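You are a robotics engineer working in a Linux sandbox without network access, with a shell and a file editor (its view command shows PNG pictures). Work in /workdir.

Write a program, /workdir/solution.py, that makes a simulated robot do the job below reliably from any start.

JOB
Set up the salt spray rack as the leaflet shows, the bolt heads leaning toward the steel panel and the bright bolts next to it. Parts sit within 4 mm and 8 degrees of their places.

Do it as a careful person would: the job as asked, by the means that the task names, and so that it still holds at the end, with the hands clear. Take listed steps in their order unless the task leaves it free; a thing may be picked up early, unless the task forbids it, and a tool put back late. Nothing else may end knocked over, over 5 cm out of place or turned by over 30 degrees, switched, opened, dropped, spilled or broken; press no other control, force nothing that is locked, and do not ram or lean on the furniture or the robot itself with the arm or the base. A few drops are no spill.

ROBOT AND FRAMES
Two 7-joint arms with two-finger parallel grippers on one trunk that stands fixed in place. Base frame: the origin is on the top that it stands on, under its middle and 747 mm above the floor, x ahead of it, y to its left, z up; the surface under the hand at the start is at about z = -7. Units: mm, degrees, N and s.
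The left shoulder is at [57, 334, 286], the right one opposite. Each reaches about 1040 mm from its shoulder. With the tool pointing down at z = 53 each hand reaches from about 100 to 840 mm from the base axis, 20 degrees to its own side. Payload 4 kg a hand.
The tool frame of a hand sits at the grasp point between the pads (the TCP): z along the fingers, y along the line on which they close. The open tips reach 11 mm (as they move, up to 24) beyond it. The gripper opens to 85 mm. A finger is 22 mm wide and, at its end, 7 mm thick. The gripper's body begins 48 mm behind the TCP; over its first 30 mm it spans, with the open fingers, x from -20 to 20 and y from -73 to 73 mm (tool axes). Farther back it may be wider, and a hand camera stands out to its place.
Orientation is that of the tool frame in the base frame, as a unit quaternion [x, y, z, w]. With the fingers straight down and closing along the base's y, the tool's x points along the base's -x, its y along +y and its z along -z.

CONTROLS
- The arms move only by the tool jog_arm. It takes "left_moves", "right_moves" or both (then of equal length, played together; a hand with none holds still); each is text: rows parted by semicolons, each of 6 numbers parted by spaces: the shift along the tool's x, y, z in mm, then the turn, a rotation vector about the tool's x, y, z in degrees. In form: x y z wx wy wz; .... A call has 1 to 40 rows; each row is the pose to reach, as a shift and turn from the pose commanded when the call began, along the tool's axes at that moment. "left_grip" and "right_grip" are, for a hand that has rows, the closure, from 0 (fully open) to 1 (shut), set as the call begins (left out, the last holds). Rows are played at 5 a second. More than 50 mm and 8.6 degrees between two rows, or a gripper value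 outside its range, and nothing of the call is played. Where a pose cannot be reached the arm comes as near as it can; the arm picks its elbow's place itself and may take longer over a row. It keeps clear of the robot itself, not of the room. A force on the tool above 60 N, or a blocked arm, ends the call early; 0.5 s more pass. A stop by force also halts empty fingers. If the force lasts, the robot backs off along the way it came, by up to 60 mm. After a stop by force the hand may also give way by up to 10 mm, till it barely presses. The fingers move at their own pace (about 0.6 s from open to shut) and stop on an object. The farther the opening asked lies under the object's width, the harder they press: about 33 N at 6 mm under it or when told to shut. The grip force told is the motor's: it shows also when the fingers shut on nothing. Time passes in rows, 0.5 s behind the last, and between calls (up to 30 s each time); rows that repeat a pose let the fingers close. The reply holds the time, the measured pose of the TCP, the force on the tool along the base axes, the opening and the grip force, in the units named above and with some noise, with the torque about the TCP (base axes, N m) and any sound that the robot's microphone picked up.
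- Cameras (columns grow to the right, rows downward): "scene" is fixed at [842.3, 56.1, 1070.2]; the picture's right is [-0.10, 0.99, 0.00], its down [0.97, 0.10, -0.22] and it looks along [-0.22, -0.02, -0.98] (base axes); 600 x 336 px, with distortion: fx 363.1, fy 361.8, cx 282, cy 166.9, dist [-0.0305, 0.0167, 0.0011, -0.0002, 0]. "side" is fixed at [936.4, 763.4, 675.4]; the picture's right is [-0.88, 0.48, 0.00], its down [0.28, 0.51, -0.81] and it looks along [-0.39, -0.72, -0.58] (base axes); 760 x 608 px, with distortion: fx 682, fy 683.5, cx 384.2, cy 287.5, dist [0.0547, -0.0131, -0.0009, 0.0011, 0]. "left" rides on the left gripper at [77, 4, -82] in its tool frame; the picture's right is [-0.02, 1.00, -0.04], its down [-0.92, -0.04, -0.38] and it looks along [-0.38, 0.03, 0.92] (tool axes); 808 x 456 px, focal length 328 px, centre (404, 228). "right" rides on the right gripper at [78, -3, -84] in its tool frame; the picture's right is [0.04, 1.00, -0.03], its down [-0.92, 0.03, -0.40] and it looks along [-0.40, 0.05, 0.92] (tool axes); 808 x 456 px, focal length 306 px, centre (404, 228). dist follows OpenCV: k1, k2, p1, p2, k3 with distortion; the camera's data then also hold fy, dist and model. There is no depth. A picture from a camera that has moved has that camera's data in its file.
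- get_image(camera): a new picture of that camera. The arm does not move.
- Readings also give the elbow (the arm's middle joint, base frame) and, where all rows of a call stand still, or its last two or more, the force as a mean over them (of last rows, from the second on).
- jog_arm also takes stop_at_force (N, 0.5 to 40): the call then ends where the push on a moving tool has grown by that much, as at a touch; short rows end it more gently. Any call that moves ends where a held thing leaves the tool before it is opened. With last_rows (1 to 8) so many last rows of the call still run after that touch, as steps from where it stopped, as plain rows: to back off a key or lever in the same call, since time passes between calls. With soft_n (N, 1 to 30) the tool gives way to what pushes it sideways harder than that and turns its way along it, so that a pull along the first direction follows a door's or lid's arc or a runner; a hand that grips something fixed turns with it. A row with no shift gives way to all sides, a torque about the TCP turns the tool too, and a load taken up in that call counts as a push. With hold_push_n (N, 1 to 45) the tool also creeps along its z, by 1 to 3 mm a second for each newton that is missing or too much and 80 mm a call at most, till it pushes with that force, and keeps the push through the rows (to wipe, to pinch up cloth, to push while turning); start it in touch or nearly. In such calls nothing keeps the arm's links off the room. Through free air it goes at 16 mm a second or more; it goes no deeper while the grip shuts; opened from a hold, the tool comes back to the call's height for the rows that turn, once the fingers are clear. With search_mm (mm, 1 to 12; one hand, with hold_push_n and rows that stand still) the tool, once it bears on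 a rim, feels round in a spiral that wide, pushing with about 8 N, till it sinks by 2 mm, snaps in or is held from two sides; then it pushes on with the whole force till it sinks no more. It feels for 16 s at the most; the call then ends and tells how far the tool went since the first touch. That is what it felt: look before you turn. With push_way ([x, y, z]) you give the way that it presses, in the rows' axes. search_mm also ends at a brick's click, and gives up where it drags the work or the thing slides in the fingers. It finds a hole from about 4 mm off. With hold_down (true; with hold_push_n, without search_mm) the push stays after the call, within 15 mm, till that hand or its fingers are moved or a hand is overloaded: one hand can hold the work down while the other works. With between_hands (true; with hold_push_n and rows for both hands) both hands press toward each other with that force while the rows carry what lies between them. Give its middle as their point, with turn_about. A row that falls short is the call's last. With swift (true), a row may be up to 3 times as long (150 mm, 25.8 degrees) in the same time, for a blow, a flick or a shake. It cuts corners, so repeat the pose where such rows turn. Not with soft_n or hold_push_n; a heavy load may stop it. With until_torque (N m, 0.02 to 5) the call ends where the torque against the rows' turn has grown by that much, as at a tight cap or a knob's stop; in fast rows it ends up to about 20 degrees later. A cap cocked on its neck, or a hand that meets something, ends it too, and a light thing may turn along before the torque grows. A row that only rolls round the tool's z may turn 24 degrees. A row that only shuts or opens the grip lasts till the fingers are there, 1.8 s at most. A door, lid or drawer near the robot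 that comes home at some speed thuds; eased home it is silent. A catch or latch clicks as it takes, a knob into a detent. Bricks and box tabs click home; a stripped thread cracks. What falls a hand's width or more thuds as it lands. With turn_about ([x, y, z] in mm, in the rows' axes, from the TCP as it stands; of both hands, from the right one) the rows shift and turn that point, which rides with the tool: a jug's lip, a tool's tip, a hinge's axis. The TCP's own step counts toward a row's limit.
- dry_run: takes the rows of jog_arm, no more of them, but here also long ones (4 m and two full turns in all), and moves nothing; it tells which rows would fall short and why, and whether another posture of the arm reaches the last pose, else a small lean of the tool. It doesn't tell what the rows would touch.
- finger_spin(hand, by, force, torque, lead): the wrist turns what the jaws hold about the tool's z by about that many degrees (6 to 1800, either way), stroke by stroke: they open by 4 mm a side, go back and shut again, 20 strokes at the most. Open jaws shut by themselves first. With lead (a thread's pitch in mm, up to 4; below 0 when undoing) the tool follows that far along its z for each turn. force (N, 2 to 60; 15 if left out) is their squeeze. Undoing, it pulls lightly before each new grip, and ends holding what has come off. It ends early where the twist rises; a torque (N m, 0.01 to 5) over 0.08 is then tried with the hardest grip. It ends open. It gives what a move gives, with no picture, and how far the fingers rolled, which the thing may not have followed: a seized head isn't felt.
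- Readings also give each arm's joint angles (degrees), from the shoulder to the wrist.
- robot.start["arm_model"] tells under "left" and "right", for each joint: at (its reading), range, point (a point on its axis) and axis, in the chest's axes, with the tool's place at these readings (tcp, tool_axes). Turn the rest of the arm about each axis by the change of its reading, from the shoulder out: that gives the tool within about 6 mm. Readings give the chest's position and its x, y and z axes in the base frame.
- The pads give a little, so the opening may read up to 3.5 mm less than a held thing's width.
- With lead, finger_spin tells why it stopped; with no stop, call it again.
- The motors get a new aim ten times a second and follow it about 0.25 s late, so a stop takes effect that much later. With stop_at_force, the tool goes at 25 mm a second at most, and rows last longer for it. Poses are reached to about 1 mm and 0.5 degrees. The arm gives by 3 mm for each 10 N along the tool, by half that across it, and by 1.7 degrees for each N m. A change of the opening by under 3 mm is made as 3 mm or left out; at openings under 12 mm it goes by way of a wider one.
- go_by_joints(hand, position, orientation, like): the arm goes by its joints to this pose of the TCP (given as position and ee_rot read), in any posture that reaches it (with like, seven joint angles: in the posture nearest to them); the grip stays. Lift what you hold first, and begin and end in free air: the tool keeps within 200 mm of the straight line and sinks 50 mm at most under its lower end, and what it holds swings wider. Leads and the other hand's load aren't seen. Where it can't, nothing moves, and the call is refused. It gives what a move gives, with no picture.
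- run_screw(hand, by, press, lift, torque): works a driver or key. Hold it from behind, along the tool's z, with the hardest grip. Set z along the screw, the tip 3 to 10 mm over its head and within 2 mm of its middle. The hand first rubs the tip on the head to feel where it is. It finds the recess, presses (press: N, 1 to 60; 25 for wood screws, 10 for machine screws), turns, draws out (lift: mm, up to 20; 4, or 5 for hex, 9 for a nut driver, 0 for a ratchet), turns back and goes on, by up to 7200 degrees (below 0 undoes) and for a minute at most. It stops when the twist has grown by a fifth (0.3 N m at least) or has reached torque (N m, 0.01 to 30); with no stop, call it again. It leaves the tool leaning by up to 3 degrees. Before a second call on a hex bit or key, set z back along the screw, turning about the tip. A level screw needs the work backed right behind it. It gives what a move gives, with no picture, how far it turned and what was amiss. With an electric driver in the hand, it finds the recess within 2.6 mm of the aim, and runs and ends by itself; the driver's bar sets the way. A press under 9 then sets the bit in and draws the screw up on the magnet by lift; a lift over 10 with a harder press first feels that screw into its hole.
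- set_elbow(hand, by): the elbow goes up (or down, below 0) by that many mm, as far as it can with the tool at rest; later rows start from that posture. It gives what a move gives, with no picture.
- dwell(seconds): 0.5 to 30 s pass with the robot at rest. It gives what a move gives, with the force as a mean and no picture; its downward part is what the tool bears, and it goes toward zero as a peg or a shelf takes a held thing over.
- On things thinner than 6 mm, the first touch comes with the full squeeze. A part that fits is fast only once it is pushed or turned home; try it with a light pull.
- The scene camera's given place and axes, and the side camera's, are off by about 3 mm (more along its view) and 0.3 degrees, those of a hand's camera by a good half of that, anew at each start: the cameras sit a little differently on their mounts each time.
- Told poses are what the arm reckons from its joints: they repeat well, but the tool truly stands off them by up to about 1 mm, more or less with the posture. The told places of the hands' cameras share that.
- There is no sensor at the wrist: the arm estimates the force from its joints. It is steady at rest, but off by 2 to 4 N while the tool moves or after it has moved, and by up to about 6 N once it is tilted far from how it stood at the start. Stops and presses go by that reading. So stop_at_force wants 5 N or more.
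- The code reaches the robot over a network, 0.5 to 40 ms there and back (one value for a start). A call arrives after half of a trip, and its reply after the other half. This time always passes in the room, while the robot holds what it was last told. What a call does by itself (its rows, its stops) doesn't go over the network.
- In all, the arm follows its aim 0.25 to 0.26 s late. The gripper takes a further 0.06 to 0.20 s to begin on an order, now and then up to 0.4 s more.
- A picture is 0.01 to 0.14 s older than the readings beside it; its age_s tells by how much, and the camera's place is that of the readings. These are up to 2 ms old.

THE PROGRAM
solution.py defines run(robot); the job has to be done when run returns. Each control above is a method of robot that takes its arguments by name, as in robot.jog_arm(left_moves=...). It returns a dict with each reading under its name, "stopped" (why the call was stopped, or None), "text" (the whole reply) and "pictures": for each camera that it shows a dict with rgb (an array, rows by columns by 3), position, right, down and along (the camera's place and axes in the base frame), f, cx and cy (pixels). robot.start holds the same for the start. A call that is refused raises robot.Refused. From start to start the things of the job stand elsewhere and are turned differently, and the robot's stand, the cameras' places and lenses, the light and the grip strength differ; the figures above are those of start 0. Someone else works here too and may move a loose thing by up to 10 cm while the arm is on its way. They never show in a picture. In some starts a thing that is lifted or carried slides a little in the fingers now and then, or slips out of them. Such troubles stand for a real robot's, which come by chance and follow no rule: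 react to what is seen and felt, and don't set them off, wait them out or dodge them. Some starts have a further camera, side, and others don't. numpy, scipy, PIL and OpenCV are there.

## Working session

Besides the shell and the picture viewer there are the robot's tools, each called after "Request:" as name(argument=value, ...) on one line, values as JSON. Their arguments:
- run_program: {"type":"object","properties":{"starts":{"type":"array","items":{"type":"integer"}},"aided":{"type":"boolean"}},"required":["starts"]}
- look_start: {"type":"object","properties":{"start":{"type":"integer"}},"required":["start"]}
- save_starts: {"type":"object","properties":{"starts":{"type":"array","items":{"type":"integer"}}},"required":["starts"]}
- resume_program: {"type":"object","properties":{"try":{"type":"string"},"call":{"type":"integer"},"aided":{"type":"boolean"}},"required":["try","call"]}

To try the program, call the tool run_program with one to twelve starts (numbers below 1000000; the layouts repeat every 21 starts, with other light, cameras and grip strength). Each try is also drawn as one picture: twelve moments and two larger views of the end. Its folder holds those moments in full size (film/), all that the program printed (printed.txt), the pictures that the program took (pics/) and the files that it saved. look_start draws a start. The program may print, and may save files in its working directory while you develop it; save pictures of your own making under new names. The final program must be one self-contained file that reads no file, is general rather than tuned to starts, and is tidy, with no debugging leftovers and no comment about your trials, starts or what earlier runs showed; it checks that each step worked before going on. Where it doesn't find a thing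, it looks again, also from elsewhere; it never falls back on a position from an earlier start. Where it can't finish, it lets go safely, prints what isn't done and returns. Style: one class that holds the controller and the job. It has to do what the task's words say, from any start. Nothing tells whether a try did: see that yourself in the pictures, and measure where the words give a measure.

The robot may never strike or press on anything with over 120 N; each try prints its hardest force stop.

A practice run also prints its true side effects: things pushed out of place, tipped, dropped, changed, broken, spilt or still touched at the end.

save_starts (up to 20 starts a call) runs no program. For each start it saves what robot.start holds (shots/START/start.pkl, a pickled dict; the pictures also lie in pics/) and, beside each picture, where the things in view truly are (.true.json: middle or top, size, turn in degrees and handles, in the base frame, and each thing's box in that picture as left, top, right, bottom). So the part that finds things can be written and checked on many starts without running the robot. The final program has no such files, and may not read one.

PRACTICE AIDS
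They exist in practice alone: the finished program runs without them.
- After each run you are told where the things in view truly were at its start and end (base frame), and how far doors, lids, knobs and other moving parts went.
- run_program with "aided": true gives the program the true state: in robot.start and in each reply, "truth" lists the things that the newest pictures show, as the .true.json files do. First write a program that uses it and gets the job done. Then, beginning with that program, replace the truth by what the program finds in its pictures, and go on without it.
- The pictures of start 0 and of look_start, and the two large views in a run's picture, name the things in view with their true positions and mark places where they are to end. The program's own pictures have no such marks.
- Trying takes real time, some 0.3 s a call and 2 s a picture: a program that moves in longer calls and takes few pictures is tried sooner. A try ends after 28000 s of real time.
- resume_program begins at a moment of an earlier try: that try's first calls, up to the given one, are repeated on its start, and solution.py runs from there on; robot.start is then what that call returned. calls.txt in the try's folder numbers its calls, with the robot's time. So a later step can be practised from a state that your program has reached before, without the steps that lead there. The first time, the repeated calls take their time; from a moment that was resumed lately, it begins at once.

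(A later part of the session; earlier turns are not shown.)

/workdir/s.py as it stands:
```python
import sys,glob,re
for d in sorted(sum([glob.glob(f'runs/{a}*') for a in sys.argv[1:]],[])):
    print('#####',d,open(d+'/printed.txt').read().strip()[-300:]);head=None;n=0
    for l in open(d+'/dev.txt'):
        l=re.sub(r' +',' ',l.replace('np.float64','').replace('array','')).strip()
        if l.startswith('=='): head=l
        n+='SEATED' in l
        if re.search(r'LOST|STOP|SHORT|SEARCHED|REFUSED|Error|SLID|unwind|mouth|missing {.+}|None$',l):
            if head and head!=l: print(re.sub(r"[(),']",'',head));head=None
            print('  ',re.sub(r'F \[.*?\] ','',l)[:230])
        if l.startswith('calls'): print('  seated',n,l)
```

Request:
run_program(starts=[21,31,34,39])

```text
start 21: the program ran to its end; ended at 623 s after 403 calls; force stops 0; side effects: none; picture: runs/010_start21/film.png
truly, at the start (base frame, mm): notched side plate middle [463.0, -125.0, 45.0], turned 88.0 degrees; sloping specimen bar middle [612.0, -42.0, 17.0], turned -88.0 degrees; bright specimen bolt middle [598.0, -266.0, 28.0], turned 88.0 degrees; bright specimen bolt middle [679.0, 358.0, 25.0], turned 25.0 degrees; bright specimen bolt middle [616.0, 330.0, 28.0], turned 157.0 degrees; fog measuring tube middle [555.0, -146.0, 47.0], turned -85.0 degrees; fog funnel middle [406.0, -262.0, 50.0], turned 164.0 degrees; notched side plate middle [475.0, 276.0, 45.0], turned 88.0 degrees; sloping specimen bar middle [630.0, 178.0, 17.0], turned 88.0 degrees; black specimen bolt middle [601.0, -187.0, 28.0], turned -80.0 degrees; black specimen bolt middle [580.0, -239.0, 25.0], turned -98.0 degrees; black specimen bolt middle [577.0, 439.0, 25.0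], turned 133.0 degrees; fog measuring tube middle [474.0, 326.0, 47.0], turned -116.0 degrees; fog funnel middle [363.0, 392.0, 21.0], turned 118.0 degrees; steel reference panel middle [568.0, 264.0, 42.0], turned 88.0 degrees; orange cloth middle [324.0, 649.0, 11.0], its own corners [[228.0, 572.0, 14.0], [277.0, 661.0, -3.0], [417.0, 678.0, -6.0], [293.0, 609.0, 35.0]], 23% lying open
truly, at the end (base frame, mm): notched side plate middle [471.0, -4.0, 46.0], turned 88.0 degrees; sloping specimen bar middle [445.0, 76.0, 78.0], turned 88.0 degrees; bright specimen bolt middle [497.0, 30.0, 68.0], turned 147.0 degrees; bright specimen bolt middle [498.0, 75.0, 68.0], turned 86.0 degrees; bright specimen bolt middle [499.0, 120.0, 68.0], turned -151.0 degrees; fog measuring tube middle [471.0, -43.0, 51.0], turned 81.0 degrees; fog funnel middle [471.0, -43.0, 132.0], turned -168.0 degrees; notched side plate middle [476.0, 154.0, 46.0], turned 88.0 degrees; sloping specimen bar middle [501.0, 75.0, 78.0], turned 88.0 degrees; black specimen bolt middle [442.0, 76.0, 68.0], turned -35.0 degrees; black specimen bolt middle [441.0, 31.0, 68.0], turned -35.0 degrees; black specimen bolt middle [443.0, 121.0, 68.0], turned -150.0 degrees; fog measuring tube middle [477.0, 193.0, 51.0], turned -138.0 degrees; fog funnel middle [477.0, 193.0, 132.0], turned 178.0 degrees; steel reference panel middle [547.0, 74.0, 59.0], turned 88.0 degrees; orange cloth middle [324.0, 649.0, 11.0], its own corners [[228.0, 572.0, 14.0], [277.0, 661.0, -3.0], [417.0, 678.0, -6.0], [293.0, 609.0, 35.0]], 23% lying open

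start 31: the program ran to its end; ended at 814 s after 446 calls; force stops 0; side effects: none; picture: runs/010_start31/film.png
truly, at the start (base frame, mm): notched side plate middle [434.0, -133.0, 51.0], turned 93.0 degrees; sloping specimen bar middle [655.0, -9.0, 9.0], turned 93.0 degrees; bright specimen bolt middle [519.0, 317.0, 31.0], turned -53.0 degrees; bright specimen bolt middle [507.0, 416.0, 31.0], turned 168.0 degrees; bright specimen bolt middle [600.0, -171.0, 31.0], turned 101.0 degrees; fog measuring tube middle [540.0, -143.0, 54.0], turned -117.0 degrees; fog funnel middle [420.0, -286.0, 57.0], turned -28.0 degrees; notched side plate middle [415.0, 276.0, 51.0], turned 93.0 degrees; sloping specimen bar middle [581.0, 188.0, 22.0], turned 93.0 degrees; black specimen bolt middle [582.0, -226.0, 34.0], turned -31.0 degrees; black specimen bolt middle [606.0, 409.0, 31.0], turned 110.0 degrees; black specimen bolt middle [566.0, -317.0, 31.0], turned 130.0 degrees; fog measuring tube middle [273.0, 379.0, 13.0], turned -88.0 degrees; fog funnel middle [421.0, 455.0, 57.0], turned -14.0 degrees; steel reference panel middle [511.0, 271.0, 48.0], turned 93.0 degrees; spray rack base middle [447.0, 72.0, 26.0], turned 93.0 degrees
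truly, at the end (base frame, mm): notched side plate middle [431.0, -10.0, 52.0], turned 92.0 degrees; sloping specimen bar middle [456.0, 71.0, 85.0], turned 92.0 degrees; bright specimen bolt middle [451.0, 117.0, 74.0], turned -87.0 degrees; bright specimen bolt middle [455.0, 25.0, 74.0], turned -143.0 degrees; bright specimen bolt middle [453.0, 71.0, 74.0], turned 150.0 degrees; fog measuring tube middle [423.0, 191.0, 57.0], turned 51.0 degrees; fog funnel middle [433.0, -50.0, 140.0], turned -9.0 degrees; notched side plate middle [424.0, 151.0, 52.0], turned 92.0 degrees; sloping specimen bar middle [399.0, 69.0, 85.0], turned 92.0 degrees; black specimen bolt middle [396.0, 69.0, 74.0], turned 38.0 degrees; black specimen bolt middle [394.0, 115.0, 74.0], turned -142.0 degrees; black specimen bolt middle [398.0, 23.0, 74.0], turned -145.0 degrees; fog measuring tube middle [433.0, -50.0, 57.0], turned -102.0 degrees; fog funnel middle [423.0, 191.0, 140.0], turned -63.0 degrees; steel reference panel middle [502.0, 73.0, 65.0], turned 92.0 degrees; orange cloth middle [238.0, 632.0, 16.0], its own corners [[147.0, 548.0, 19.0], [189.0, 640.0, 2.0], [328.0, 668.0, -1.0], [210.0, 590.0, 40.0]], 23% lying open

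start 34: the program ran to its end; ended at 2572 s after 1901 calls; force stops 3, the hardest at 62 N; side effects: none; picture: runs/010_start34/film.png
truly, at the start (base frame, mm): notched side plate middle [605.0, -217.0, 44.0], turned 135.0 degrees; sloping specimen bar middle [656.0, -15.0, 12.0], turned -58.0 degrees; bright specimen bolt middle [783.0, -236.0, 24.0], turned -19.0 degrees; bright specimen bolt middle [329.0, 223.0, 24.0], turned 158.0 degrees; bright specimen bolt middle [373.0, 277.0, 24.0], turned -87.0 degrees; fog measuring tube middle [700.0, -204.0, 47.0], turned 145.0 degrees; fog funnel middle [654.0, -387.0, 42.0], turned 112.0 degrees; notched side plate middle [316.0, 74.0, 44.0], turned 135.0 degrees; sloping specimen bar middle [489.0, 113.0, 16.0], turned 134.0 degrees; black specimen bolt middle [778.0, -187.0, 27.0], turned -7.0 degrees; black specimen bolt middle [790.0, -135.0, 24.0], turned 75.0 degrees; black specimen bolt middle [397.0, 283.0, 24.0], turned 134.0 degrees; fog measuring tube middle [256.0, 370.0, 6.0], turned 46.0 degrees; fog funnel middle [132.0, 90.0, 20.0], turned -5.0 degrees; steel reference panel middle [391.0, 135.0, 41.0], turned 135.0 degrees; salt spray rack leaflet middle [292.0, -244.0, 124.0], turned 128.0 degrees
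truly, at the end (base frame, mm): notched side plate middle [502.0, -134.0, 45.0], turned 140.0 degrees; sloping specimen bar middle [459.0, -60.0, 79.0], turned 140.0 degrees; bright specimen bolt middle [772.0, -222.0, 24.0], turned -15.0 degrees; bright specimen bolt middle [295.0, 202.0, 24.0], turned 167.0 degrees; bright specimen bolt middle [323.0, 257.0, 24.0], turned -83.0 degrees; fog measuring tube middle [687.0, -196.0, 47.0], turned 144.0 degrees; fog funnel middle [653.0, -388.0, 42.0], turned 113.0 degrees; notched side plate middle [378.0, -28.0, 45.0], turned 139.0 degrees; sloping specimen bar middle [418.0, -107.0, 87.0], turned 143.0 degrees; black specimen bolt middle [763.0, -174.0, 27.0], turned -2.0 degrees; black specimen bolt middle [311.0, 176.0, 7.0], turned -133.0 degrees; black specimen bolt middle [350.0, 215.0, 18.0], turned 150.0 degrees; fog measuring tube middle [239.0, 374.0, 6.0], turned 48.0 degrees; fog funnel middle [109.0, 53.0, 20.0], turned 13.0 degrees; steel reference panel middle [352.0, 117.0, 41.0], turned 139.0 degrees; salt spray rack leaflet middle [291.0, -179.0, 124.0], turned 139.0 degrees
Not in the rack: plate, plate, bar, bar, black bolt, black bolt, black bolt, bright bolt, bright bolt, bright bolt, panel, tube, tube, funnel, funnel

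start 39: the program ran to its end; ended at 347 s after 222 calls; force stops 0; side effects: none; picture: runs/010_start39/film.png
truly, at the start (base frame, mm): notched side plate middle [416.0, -121.0, 52.0], turned 92.0 degrees; sloping specimen bar middle [645.0, -12.0, 11.0], turned -101.0 degrees; bright specimen bolt middle [550.0, -263.0, 32.0], turned 1.0 degrees; bright specimen bolt middle [592.0, 515.0, 32.0], turned 93.0 degrees; bright specimen bolt middle [603.0, -190.0, 32.0], turned -28.0 degrees; fog measuring tube middle [451.0, -176.0, 55.0], turned 60.0 degrees; fog funnel middle [362.0, -275.0, 58.0], turned -69.0 degrees; notched side plate middle [399.0, 305.0, 52.0], turned 92.0 degrees; sloping specimen bar middle [571.0, 213.0, 23.0], turned 92.0 degrees; black specimen bolt middle [570.0, 350.0, 32.0], turned -114.0 degrees; black specimen bolt middle [653.0, 410.0, 5.0], turned 86.0 degrees; black specimen bolt middle [568.0, -219.0, 35.0], turned -108.0 degrees; fog measuring tube middle [516.0, 498.0, 55.0], turned 93.0 degrees; fog funnel middle [332.0, 415.0, 58.0], turned -111.0 degrees; steel reference panel middle [499.0, 299.0, 49.0], turned 92.0 degrees; salt spray rack leaflet middle [167.0, 17.0, 130.0], turned 89.0 degrees
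truly, at the end (base frame, mm): notched side plate middle [416.0, 8.0, 53.0], turned 93.0 degrees; sloping specimen bar middle [442.0, 94.0, 88.0], turned 92.0 degrees; bright specimen bolt middle [550.0, -263.0, 32.0], turned 1.0 degrees; bright specimen bolt middle [567.0, -177.0, 35.0], turned -58.0 degrees; bright specimen bolt middle [603.0, -190.0, 32.0], turned -28.0 degrees; fog measuring tube middle [451.0, -176.0, 55.0], turned 60.0 degrees; fog funnel middle [362.0, -275.0, 58.0], turned -69.0 degrees; notched side plate middle [409.0, 176.0, 53.0], turned 92.0 degrees; sloping specimen bar middle [383.0, 91.0, 88.0], turned 92.0 degrees; black specimen bolt middle [378.0, 138.0, 77.0], turned -30.0 degrees; black specimen bolt middle [653.0, 410.0, 5.0], turned 86.0 degrees; black specimen bolt middle [380.0, 91.0, 77.0], turned -27.0 degrees; fog measuring tube middle [516.0, 498.0, 55.0], turned 93.0 degrees; fog funnel middle [332.0, 415.0, 58.0], turned -111.0 degrees; steel reference panel middle [499.0, 299.0, 49.0], turned 92.0 degrees; orange cloth middle [228.0, 655.0, 15.0], its own corners [[137.0, 571.0, 18.0], [180.0, 664.0, 1.0], [319.0, 691.0, -1.0], [200.0, 613.0, 39.0]], 23% lying open
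Not in the rack: black bolt, bright bolt, bright bolt, bright bolt, panel, tube, tube, funnel, funnel
```

```bash
cd /workdir; python3 s.py 010 | cut -c1-200 | head -150
```

```text
##### runs/010_start21 
== plate 1 24 left costs [0.  0.11 0. ] short 0 lean [0 0]
   #34 l n12 d [ 5.1 121. -10.9] miss [ 0.3 -72.9 -79.9 0.2 -0. -0.2] w 0.0 j6 64/59 j7 -37/-12 sw 28 sp 492 STOP stopped in row 6 (left hand): the held thing left the tool; the commanded pose is now 
   LOST plate [ 0. 152. 163.] None 34
== black bolt 1 122 left costs [0.  0.  0.72] short 1 lean [0 20]
   LOST black bolt [-31. 45. 67.] None 142
== black bolt 0 148 right costs [0.  0.  0.75] short 1 lean [2 20]
   grip [-2.11 0.04 2.28 1.14 0.47 -0.04] 0.8 [55] SLID
== black bolt -1 168 right costs [0.  0.  0.72] short 1 lean [0 20]
   grip [-1.7 -0.03 3. -0.29 0.4 0.01] 0.833 [55] SLID
== panel 0 248 left costs [0.11 0.28 0.86] short 1 lean [24 25]
   #268 l n10 d [ 3.8 0. 16.3] miss [-1.8 0.2 -7.5 0. -0.1 -0. ] w 1.2 j6 75/44 j7 -3/22 sw 47 sp 507 {'stop_at_force': 8.0} STOP stopped in row 9 (left hand): the force on the tool changed by as much
   #277 l n10 d [ 3.7 0.1 16.5] miss [-1.5 -0.1 -7.6 -0.1 -0.2 0. ] w 1.2 j6 75/44 j7 -3/23 sw 47 sp 508 {'stop_at_force': 8.0} STOP stopped in row 9 (left hand): the force on the tool changed by as m
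   #278 l n2 d [ 0. 0. -0.] miss [-0.6 1.2 10.8 1. 0.1 0.4] w 1.2 j6 73/42 j7 -4/20 sw 46 sp 501 {'hold_push_n': 10, 'search_mm': 3} STOP stopped in row 2 (left hand): it sank and bears again, or is h
   SEARCHED -1.908
== tube 1 283 left costs [0. 0. 0.] short 0 lean [0 0]
   #299 l n11 d [-0.2 0.2 18. ] miss [ -0.3 -0. -10.7 0.1 -0.1 -0. ] w 27.1 j6 68/43 j7 22/73 sw 55 sp 459 {'stop_at_force': 8.0} STOP stopped in row 7 (left hand): the force on the tool changed by as
   #306 l n11 d [-0.2 0.2 18.2] miss [ -0.1 -0.2 -10.9 0.1 -0.3 0.1] w 27.1 j6 68/43 j7 22/73 sw 55 sp 459 {'stop_at_force': 8.0} STOP stopped in row 7 (left hand): the force on the tool changed by as
   #307 l n2 d [0. 0. 0.] miss [-1. 0.7 11.3 -0.2 0. -0.1] w 27.1 j6 66/41 j7 21/73 sw 55 sp 456 {'hold_push_n': 10, 'search_mm': 3} STOP stopped in row 2 (left hand): it sank and bears again, or is h
   SEARCHED -0.385
== funnel -1 374 left costs [0. 0. 0.] short 0 lean [32 32]
   grip [ 0.12 3.16 -0.98 1.32 0.06 0.1 ] 0.683 [333] SLID
  seated 15 calls 403 real 923.33 in robot 845.28
##### runs/010_start31 
== black bolt 1 99 left costs [0.  0.  0.72] short 1 lean [0 20]
   LOST black bolt [-33. 45. 68.] None 119
== black bolt 0 125 right costs [0.  0.  0.72] short 1 lean [3 20]
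   grip [-1.71 -0.04 2.52 -0.15 0.02 -0.1 ] 0.714 [23] SLID
   LOST black bolt [-33. -0. 68.] None 146
== black bolt -1 152 right costs [0.  0.  0.72] short 1 lean [0 20]
   LOST black bolt [-33. -46. 68.] None 172
== bright bolt -1 218 left costs [0.  0.03 0.72] short 1 lean [1 20]
   grip [-0.9 -0.13 2.89 0.06 4.16 1.2 ] 0.721 [56] SLID
== panel 0 239 right costs [0.  0.15 0.92] short 0 lean [23 20]
   grip [ 1.3 0.6 3.23 -0.16 3.61 -0.11] 0.84 [27 62] SLID
   #259 r n10 d [ 1.4 0.1 17.9] miss [-0.4 0.7 -9.5 0.1 -0.2 -0.2] w 1.2 j6 43/46 j7 35/22 sw -11 sp 548 {'stop_at_force': 8.0} STOP stopped in row 8 (right hand): the force on the tool changed by as 
   mouth [np.float32(0.09757447), np.float32(-0.026499271)]
== tube 1 283 right costs [0. 0. 0.] short 0 lean [0 0]
   #303 r n11 d [-0. 0.2 18.4] miss [ 0.6 -0.4 -13.7 0.1 -0.1 0.1] w 28.1 j6 71/71 j7 33/38 sw 10 sp 658 {'stop_at_force': 8.0} STOP stopped in row 8 (right hand): the force on the tool changed by as 
   #310 r n11 d [-0.1 0.1 18.3] miss [ 0.5 -0.3 -13.8 -0.1 0. 0.1] w 28.1 j6 70/70 j7 33/38 sw 10 sp 655 {'stop_at_force': 8.0} STOP stopped in row 7 (right hand): the force on the tool changed by as 
   #311 r n2 d [ 0. 0. -0.] miss [ 1.1 -2.9 13.5 1. 0.7 0.2] w 27.5 j6 68/68 j7 33/38 sw 11 sp 652 {'hold_push_n': 10, 'search_mm': 3} STOP stopped in row 2 (right hand): it sank and bears again, or i
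   SEARCHED 0.295
   #322 r n11 d [-0.6 0. 18.3] miss [ 0.4 0.2 -13.8 -0. -0.1 0.2] w 27.5 j6 67/67 j7 33/38 sw 11 sp 646 {'stop_at_force': 8.0} STOP stopped in row 7 (right hand): the force on the tool changed by as m
   #323 r n2 d [ 0. 0. -0.] miss [ 0.1 -3.9 14.3 -1.3 0.6 -0.7] w 27.5 j6 62/62 j7 32/38 sw 11 sp 635 {'hold_push_n': 10, 'search_mm': 4} STOP stopped in row 2 (right hand): it sank and bears again, o
   SEARCHED -0.484
   STOPOVER tube [ 67. -352. 0. 0. 0. 15.] False
== tube -1 328 right costs [2.09 1.89 0.36] short 0 lean [21 75]
   LOST tube [-137. 315. 6.] None 331
   mouth [np.float32(0.05996132), np.float32(-0.05911708)]
   STOPOVER tube [ 67. -352. 0. 0. 0. 15.] False
== tube -1 346 right costs [2.09 1.69 0.36] short 0 lean [21 75]
   #360 r n20 d [-292.3 -25.8 -206.2] miss [-0. 0.2 0.2 0. 0.1 -0. ] w 18.8 j6 89/96 j7 -6/0 sw 15 sp 596 STOP stopped in row 20 (right hand): the held thing left the tool; the commanded pose is now t
   LOST tube [ 124. -246. 170.] None 360
   missing {'tube': 1}
   mouth [np.float32(-0.12920856), np.float32(-0.07128525)]
== tube -1 378 right costs [2.09 0.61 1.07] short 0 lean [18 75]
   grip [ 0.74 -0.17 -1.58 0.32 -1.7 0.43] 0.878 [77] SLID
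== funnel 1 399 left costs [0. 0. 0.] short 0 lean [32 32]
   grip [-0.21 3.27 -1.22 1.29 0.16 -0.89] 0.681 [330] SLID
== funnel -1 420 left costs [0. 0. 0.] short 0 lean [32 32]
   grip [-0. 3.3 -0.75 1.39 0.28 0.32] 0.685 [331] SLID
  seated 15 calls 446 real 1249.681 in robot 1105.396
##### runs/010_start34 Not in the rack: plate, plate, bar, bar, black bolt, black bolt, black bolt, bright bolt, bright bolt, bright bolt, panel, tube, tube, funnel, funnel
== black bolt 1 103 left costs [0.11 0.63 0.85] short 4 lean [15 35]
   #119 l n19 d [11.6 -0.7 42.4] miss [ -9.5 0.9 -35.7 0. -0.2 -0.2] w 17.3 j6 68/70 j7 -54/-53 sw 4 sp 564 {'stop_at_force': 8.0} STOP stopped in row 6 (left hand): the force on the tool changed by a
   grip [ 2.63 -0.09 -3.35 0.02 -0.14 0.04] 0.726 [57] SLID
   grip [-2.13 0.08 2.71 -0.04 -0.08 -0.04] 0.694 [57] SLID
   #128 l n19 d [11.4 -0.7 42.6] miss [ -9.3 0.5 -35.8 0.1 -0. 0.2] w 17.3 j6 68/70 j7 -55/-53 sw 4 sp 564 {'stop_at_force': 8.0} STOP stopped in row 6 (left hand): the force on the tool changed by as
   SEARCHED 38.66
   #130 l n4 d [ -3.6 0.2 -13.8] miss [ 1.4 -0.8 4. 0.1 -0.1 1.1] w 17.3 j6 69/70 j7 -55/-53 sw 4 sp 566 SHORT
   grip [ 0.66 0.13 -3.66 0.18 2.97 -0.04] 0.72 [60 42] SLID
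   LOST black bolt [-32. 46. 69.] None 144
== black bolt 1 152 right costs [0.11 0.23 1. ] short 6 lean [15 5]
   #160 r n6 d [ 7.2 -0. -27. ] miss [ 0. 0.2 -0.8 0.1 -0.1 -0. ] w 7.7 j6 63/63 j7 25/34 sw 24 sp 694 STOP stopped in row 6 (right hand): the held thing left the tool; the commanded pose is now the m
   LOST black bolt [ 185. -277. 55.] None 160
== black bolt 1 166 right costs [0.11 0.21 1. ] short 6 lean [15 5]
   #181 r n20 d [-11.5 0. 40.8] miss [ 12.6 -0. -41.3 -0.1 -0.1 -0. ] w 17.3 j6 61/60 j7 -6/5 sw 14 sp 526 {'stop_at_force': 8.0} STOP stopped in row 4 (right hand): the force on the tool changed by a
   #188 r n19 d [-12.6 0.1 40.2] miss [ 12.1 -0.4 -39.8 -0. -0.1 0. ] w 17.3 j6 58/57 j7 -6/5 sw 14 sp 516 {'stop_at_force': 8.0} STOP stopped in row 4 (right hand): the force on the tool changed by a
   SEARCHED 46.235
   #190 r n3 d [ 2.1 0. -6.4] miss [-1.9 -1. 5.3 0.7 -0.5 -1. ] w 17.3 j6 58/57 j7 -6/5 sw 13 sp 515 SHORT
   grip [ 3.01 -0.04 -3.35 -0.74 -10.22 -0.08] 0.754 [26 38] SLID
   grip [-1.91 0.07 1.91 -0.89 -2.73 -0.14] 0.681 [24 40] SLID
   #202 r n20 d [-21.7 1.2 36.2] miss [ 22.2 -1.2 -36.1 0.3 0.2 -0.1] w 17.3 j6 37/37 j7 -3/12 sw 12 sp 445 {'stop_at_force': 8.0} STOP stopped in row 4 (right hand): the force on the tool changed by 
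   SEARCHED 45.989
   #204 r n3 d [ 3.7 -0.2 -5.9] miss [-4.2 0.4 3.4 -0.6 -0.6 0.9] w 17.3 j6 37/37 j7 -3/12 sw 12 sp 442 SHORT
   grip [ 3. 0.05 -2.19 1.49 -13.61 0.06] 0.746 [18 36] SLID
   #212 r n20 d [-27.8 0.4 31.9] miss [ 25.9 -0.7 -34.7 -0.1 3.8 0.3] w 17.3 j6 21/20 j7 -8/15 sw 10 sp 388 {'stop_at_force': 8.0} STOP stopped in row 4 (right hand): the force on the tool changed by 
   #213 r n2 d [ 0. -0. -0.] miss [-22.2 5.4 25.6 0.6 -2.4 0.2] w 17.3 j6 18/18 j7 -8/19 sw 10 sp 380 {'hold_push_n': 10, 'search_mm': 5} STOP stopped in row 2 (right hand): it sank and bears again, o
   SEARCHED 13.999
   grip [ 5.59 -0.14 0.33 0.75 -42.53 0.35] 0.643 [56 9] SLID
   #224 r n20 d [-36. 0. 21.9] miss [ 17.8 -0.5 -14. -0.3 3.2 -0.1] w 17.3 j6 -18/19 j7 0/171 sw 4 sp 278 {'stop_at_force': 8.0} STOP stopped in row 12 (right hand): the force on the tool changed by a
   #225 r n2 d [0. 0. 0.] miss [-7.1 1.9 -4.6 0.9 0.3 -0.7] w 17.3 j6 -20/21 j7 0/169 sw 5 sp 270 {'hold_push_n': 10, 'search_mm': 6} SHORT {'left_mean force': [0.95, 2.6, 1.72], 'right_mean force': [
   SEARCHED 22.528
   #226 r n7 d [ 25.3 0.2 -16.9] miss [-5.5 -0.6 1.2 0.1 -0.8 0. ] w 17.3 j6 -11/13 j7 -2/156 sw 6 sp 288 SHORT
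   #229 r n4 d [-71.2 -1.2 2.4] miss [48.2 5.9 2.3 -0.8 -6.1 -1.7] w 17.3 j6 -42/67 j7 11/166 sw 39 sp 505 STOP stopped in row 4 (right hand): the arm was blocked (hand on something outside); the comm
   #230 r n10 d [-48. -7.3 2.8] miss [48.7 5.1 2.9 -0.8 -6. -1.3] w 17.3 j6 -41/67 j7 11/166 sw 40 sp 505 STOP stopped in row 10 (right hand): the arm was blocked (hand on something outside); the comm
   #231 r n10 d [-48.6 -6.2 2.2] miss [49.7 4.9 3. -0.8 -5.4 -1.4] w 17.3 j6 -42/67 j7 11/166 sw 40 sp 505 STOP stopped in row 10 (right hand): the force on the tool passed its limit at 62 N (the read
   #232 r n10 d [-49.6 -6. 1.6] miss [49.6 5.1 2.7 -0.8 -5.6 -1.3] w 17.3 j6 -42/67 j7 11/166 sw 40 sp 505 STOP stopped in row 10 (right hand): the force on the tool passed its limit at 62 N (the read
   #233 r n10 d [-49.5 -6.2 2. ] miss [49.4 5.1 2.8 -0.8 -5.6 -1.3] w 17.3 j6 -42/67 j7 11/166 sw 40 sp 505 STOP stopped in row 10 (right hand): the force on the tool passed its limit at 62 N (the rea
   grip [ 1.59 0.09 -3.08 -0.09 -10.23 0.05] 0.662 [60] SLID
   #239 r n3 d [-20.6 0.2 3.1] miss [ 3.9 -1.4 0.5 0.1 -1.4 0.5] w 17.3 j6 -94/94 j7 8/-170 sw 1 sp 534 {'stop_at_force': 20} SHORT {'stops so far': '5, the hardest at 62 N'}
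   #241 r n2 d [-3.3 0.5 0.8] miss [ 4.6 -2.7 0.1 -0.2 -1.9 0.5] w 17.3 j6 -93/93 j7 7/-171 sw 1 sp 531 SHORT {'stops so far': '5, the hardest at 62 N'}
   #242 r n16 d [-29.4 3.2 -2.6] miss [27.7 -2.5 4.1 -0.3 -2.5 0.8] w 17.3 j6 -93/92 j7 7/-171 sw 1 sp 531 {'stop_at_force': 8.0} STOP stopped in row 4 (right hand): the force on the tool changed by a
   #248 r n2 d [-1.9 0.2 -0.5] miss [ 4.8 -1. 1.9 -0.3 -1.7 0.2] w 17.3 j6 -93/93 j7 7/-171 sw 1 sp 529 SHORT {'stops so far': '5, the hardest at 62 N'}
   #249 r n17 d [-29.7 1.3 -4.5] miss [27.7 -1.3 5.8 -0.3 -2.4 0.5] w 17.3 j6 -93/92 j7 7/-171 sw 1 sp 528 {'stop_at_force': 8.0} STOP stopped in row 4 (right hand): the force on the tool changed by a
   #250 r n2 d [0. 0. 0.] miss [-1.8 4.9 -3.1 -4.1 -1.3 0.8] w 17.3 j6 -93/91 j7 9/-169 sw 3 sp 540 {'hold_push_n': 10, 'search_mm': 3} SHORT {'left_mean force': [1.09, 1.22, 0.16], 'right_mean force'
   SEARCHED 25.328
   #251 r n2 d [ 4.7 -0.2 0.3] miss [-4. 0.8 -0.4 0. 0.3 -0.4] w 17.3 j6 -93/92 j7 9/-169 sw 2 sp 540 SHORT {'stops so far': '5, the hardest at 62 N'}
   #256 r n3 d [-17.9 0. -2.4] miss [ 3.4 -1.2 2.4 -0.3 -1.6 0.3] w 17.3 j6 -93/93 j7 7/-171 sw 0 sp 530 {'stop_at_force': 20} SHORT {'the right wrist leant on something, up to 4 N': '', 'stops so far
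   #259 r n2 d [-2.5 0.1 0.2] miss [ 3.5 -1.4 2.6 -0.4 -1.9 0.7] w 17.3 j6 -92/93 j7 6/-172 sw 0 sp 528 SHORT {'stops so far': '5, the hardest at 62 N'}
   #260 r n14 d [-25.5 0.5 -3.7] miss [27.5 -2.2 5.4 -0.1 -2.4 0.9] w 17.3 j6 -92/92 j7 6/-172 sw 0 sp 526 {'stop_at_force': 8.0} STOP stopped in row 4 (right hand): the force on the tool changed by a
   #261 r n2 d [ 0. 0. -0.] miss [-2.7 -1.8 -3.7 1.2 -2.3 0.5] w 17.3 j6 -90/90 j7 5/-173 sw 1 sp 516 {'hold_push_n': 10, 'search_mm': 4} SHORT {'left_mean force': [0.07, 0.79, 1.89], 'right_mean forc
   SEARCHED 24.16
   #266 r n3 d [-17.5 -0.1 -2.5] miss [ 2.8 -0.4 2.4 -0. -2.1 0.3] w 17.3 j6 -92/93 j7 7/-171 sw 0 sp 527 {'stop_at_force': 20} SHORT {'the right wrist leant on something, up to 6 N': '', 'stops so fa
   #269 r n2 d [-2.3 0.2 0.4] miss [ 3.6 -1.2 2.5 -0.4 -2. 0.4] w 17.3 j6 -92/93 j7 7/-172 sw 0 sp 527 SHORT {'stops so far': '5, the hardest at 62 N'}
   #270 r n14 d [-25.5 0.4 -3.7] miss [26.7 -1.4 5.5 -0.4 -2.7 0.6] w 17.3 j6 -91/92 j7 6/-172 sw 0 sp 526 {'stop_at_force': 8.0} STOP stopped in row 4 (right hand): the force on the tool changed by a
   #271 r n2 d [ 0. -0. 0.] miss [-1.5 2.3 -2.3 1.3 -0.9 0.7] w 17.3 j6 -91/91 j7 4/-174 sw 0 sp 516 {'hold_push_n': 10, 'search_mm': 5} STOP stopped in row 2 (right hand): the arm was blocked (hand o
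   SEARCHED 24.831
   #276 r n3 d [-17.5 0.3 -2.9] miss [ 3.5 -1.2 2. -0.1 -1.6 0.3] w 17.3 j6 -92/93 j7 6/-172 sw 0 sp 524 {'stop_at_force': 20} SHORT {'the right wrist leant on something, up to 5 N': '', 'stops so far
   #280 r n14 d [-25.5 0.3 -3.3] miss [27.7 -1.7 4.7 -0. -1.8 0.1] w 17.3 j6 -91/92 j7 6/-172 sw 0 sp 523 {'stop_at_force': 8.0} STOP stopped in row 4 (right hand): the force on the tool changed by as
   #281 r n2 d [-0. 0. -0.] miss [-4.1 -4. -2.5 1.3 -3.2 1.4] w 17.3 j6 -89/89 j7 5/-173 sw 0 sp 514 {'hold_push_n': 10, 'search_mm': 6} SHORT {'left_mean force': [0.08, 0.78, 1.93], 'right_mean force
   SEARCHED 22.967
   #282 r n3 d [ 7. -0.2 0.3] miss [-4.1 1. -0.3 0.1 -0.1 -0.4] w 17.3 j6 -89/89 j7 5/-173 sw 0 sp 511 SHORT {'stops so far': '6, the hardest at 62 N'}
   #283 r n7 d [-28.3 0.7 -1. ] miss [23.4 -1.1 0.8 -0.1 0. 0.1] w 17.3 j6 -89/89 j7 5/-173 sw 0 sp 514 {'stop_at_force': 8.0} STOP stopped in row 3 (right hand): the force on the tool changed by as m
   LOST black bolt [139. 272. 51.] None 286
   #288 r n20 d [-141.3 548. -214.9] miss [216. 83.9 0.9 -24. 18.7 20.8] w 29.1 j6 -117/64 j7 175/67 sw 120 sp 522 SHORT {'right hand out of reach, approached as far as the arm can': 'row 13 (row 13: 
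   unwind right [135.0, -61.0, 34.2, 91.7, -104.9, -117.5, 175.2]
   #290 r n2 d [ 7.6 6.7 -17.3] miss [-3.5 -5.5 9.1 -0.2 0.4 0.2] w 29.1 j6 -117/65 j7 175/67 sw 120 sp 528 SHORT {'right hand out of reach, approached as far as the arm can': 'row 1 (row 1: joint 6, 
   #291 r n10 d [-265.5 -25.4 26.6] miss [ 214.1 81.2 -131.6 -24. 18.7 21. ] w 29.1 j6 -117/66 j7 175/67 sw 120 sp 527 SHORT {'right hand out of reach, approached as far as the arm can': 'row 2 (row 2
   unwind right [134.6, -60.2, 33.9, 90.8, -105.4, -117.7, 175.5]
   #293 r n2 d [ 7.6 6.6 -17.3] miss [-3.2 -5.9 9.9 -0.2 -0.1 0.3] w 29.1 j6 -117/67 j7 175/66 sw 119 sp 533 SHORT {'right hand out of reach, approached as far as the arm can': 'row 1 (row 1: joint 6,
   #294 r n10 d [-265.9 -24.6 35.8] miss [ 212.7 77.9 -137.5 -24.1 18.6 21.6] w 29.1 j6 -117/67 j7 175/66 sw 119 sp 530 SHORT {'right hand out of reach, approached as far as the arm can': 'row 2 (row 
   unwind right [134.3, -59.3, 33.7, 90.1, -105.9, -117.9, 175.3]
   #296 r n2 d [ 7.6 6.6 -17.3] miss [-5.2 -6.2 13.6 0. -0. -0. ] w 29.1 j6 -118/67 j7 175/66 sw 119 sp 533 SHORT {'right hand out of reach, approached as far as the arm can': 'row 1 (row 1: joint 6, 
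   #299 r n10 d [-264.2 -23.6 39.2] miss [ 211. 75.9 -138.6 -24.1 18.7 21.4] w 29.1 j6 -118/67 j7 175/67 sw 119 sp 529 SHORT {'right hand out of reach, approached as far as the arm can': 'row 2 (row 2
   unwind right [133.8, -59.1, 33.4, 90.1, -106.3, -118.0, 175.3]
   #301 r n2 d [ 7.6 6.6 -17.3] miss [-5.4 -6.1 13.4 -0.2 -0.1 0.4] w 29.1 j6 -118/67 j7 175/66 sw 118 sp 532 SHORT {'right hand out of reach, approached as far as the arm can': 'row 1 (row 1: joint 6
   #302 r n10 d [-262.2 -21.5 42.1] miss [ 208.9 73.7 -140.9 -24.2 18.4 22. ] w 29.1 j6 -117/67 j7 175/66 sw 118 sp 530 SHORT {'right hand out of reach, approached as far as the arm can': 'row 2 (row 
   unwind right [132.9, -58.4, 33.7, 90.0, -107.1, -117.5, 175.2]
   #304 r n2 d [ 7.5 6.7 -17.3] miss [-5.6 -6.2 13.5 0.1 0.2 -0.1] w 29.1 j6 -117/68 j7 175/66 sw 118 sp 533 SHORT {'right hand out of reach, approached as far as the arm can': 'row 1 (row 1: joint 6,
   #305 r n10 d [-260.5 -21.8 45.4] miss [ 207.1 71.9 -142.1 -23.8 18.1 21.9] w 29.1 j6 -117/68 j7 175/66 sw 118 sp 532 SHORT {'right hand out of reach, approached as far as the arm can': 'row 2 (row 
   unwind right [132.8, -58.0, 33.8, 89.5, -107.5, -117.8, 175.4]
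   #307 r n2 d [ 7.4 6.6 -17.4] miss [-5.2 -6. 13.3 -0.3 -0.2 0.5] w 29.1 j6 -117/69 j7 175/65 sw 117 sp 535 SHORT {'right hand out of reach, approached as far as the arm can': 'row 1 (row 1: joint 6,
   LOST panel [ 92. 196. 43.] None 309
   LOST funnel [-123. 346. 20.] None 309
   LOST tube [162. 458. 4.] None 309
   LOST bright bolt [179. 309. 25.] None 309
   LOST bright bolt [110. 301. 25.] None 309
   == black bolt 1 311 None
== black bolt 1 311 NoneTraceback (most recent call last):
  File "/workdir/s.py", line 10, in <module>
    print('  ',re.sub(r'F \[.*?\] ','',l)[:230])
    ~~~~~^^^^^^^^^^^^^^^^^^^^^^^^^^^^^^^^^^^^^^^
BrokenPipeError: [Errno 32] Broken pipe
```

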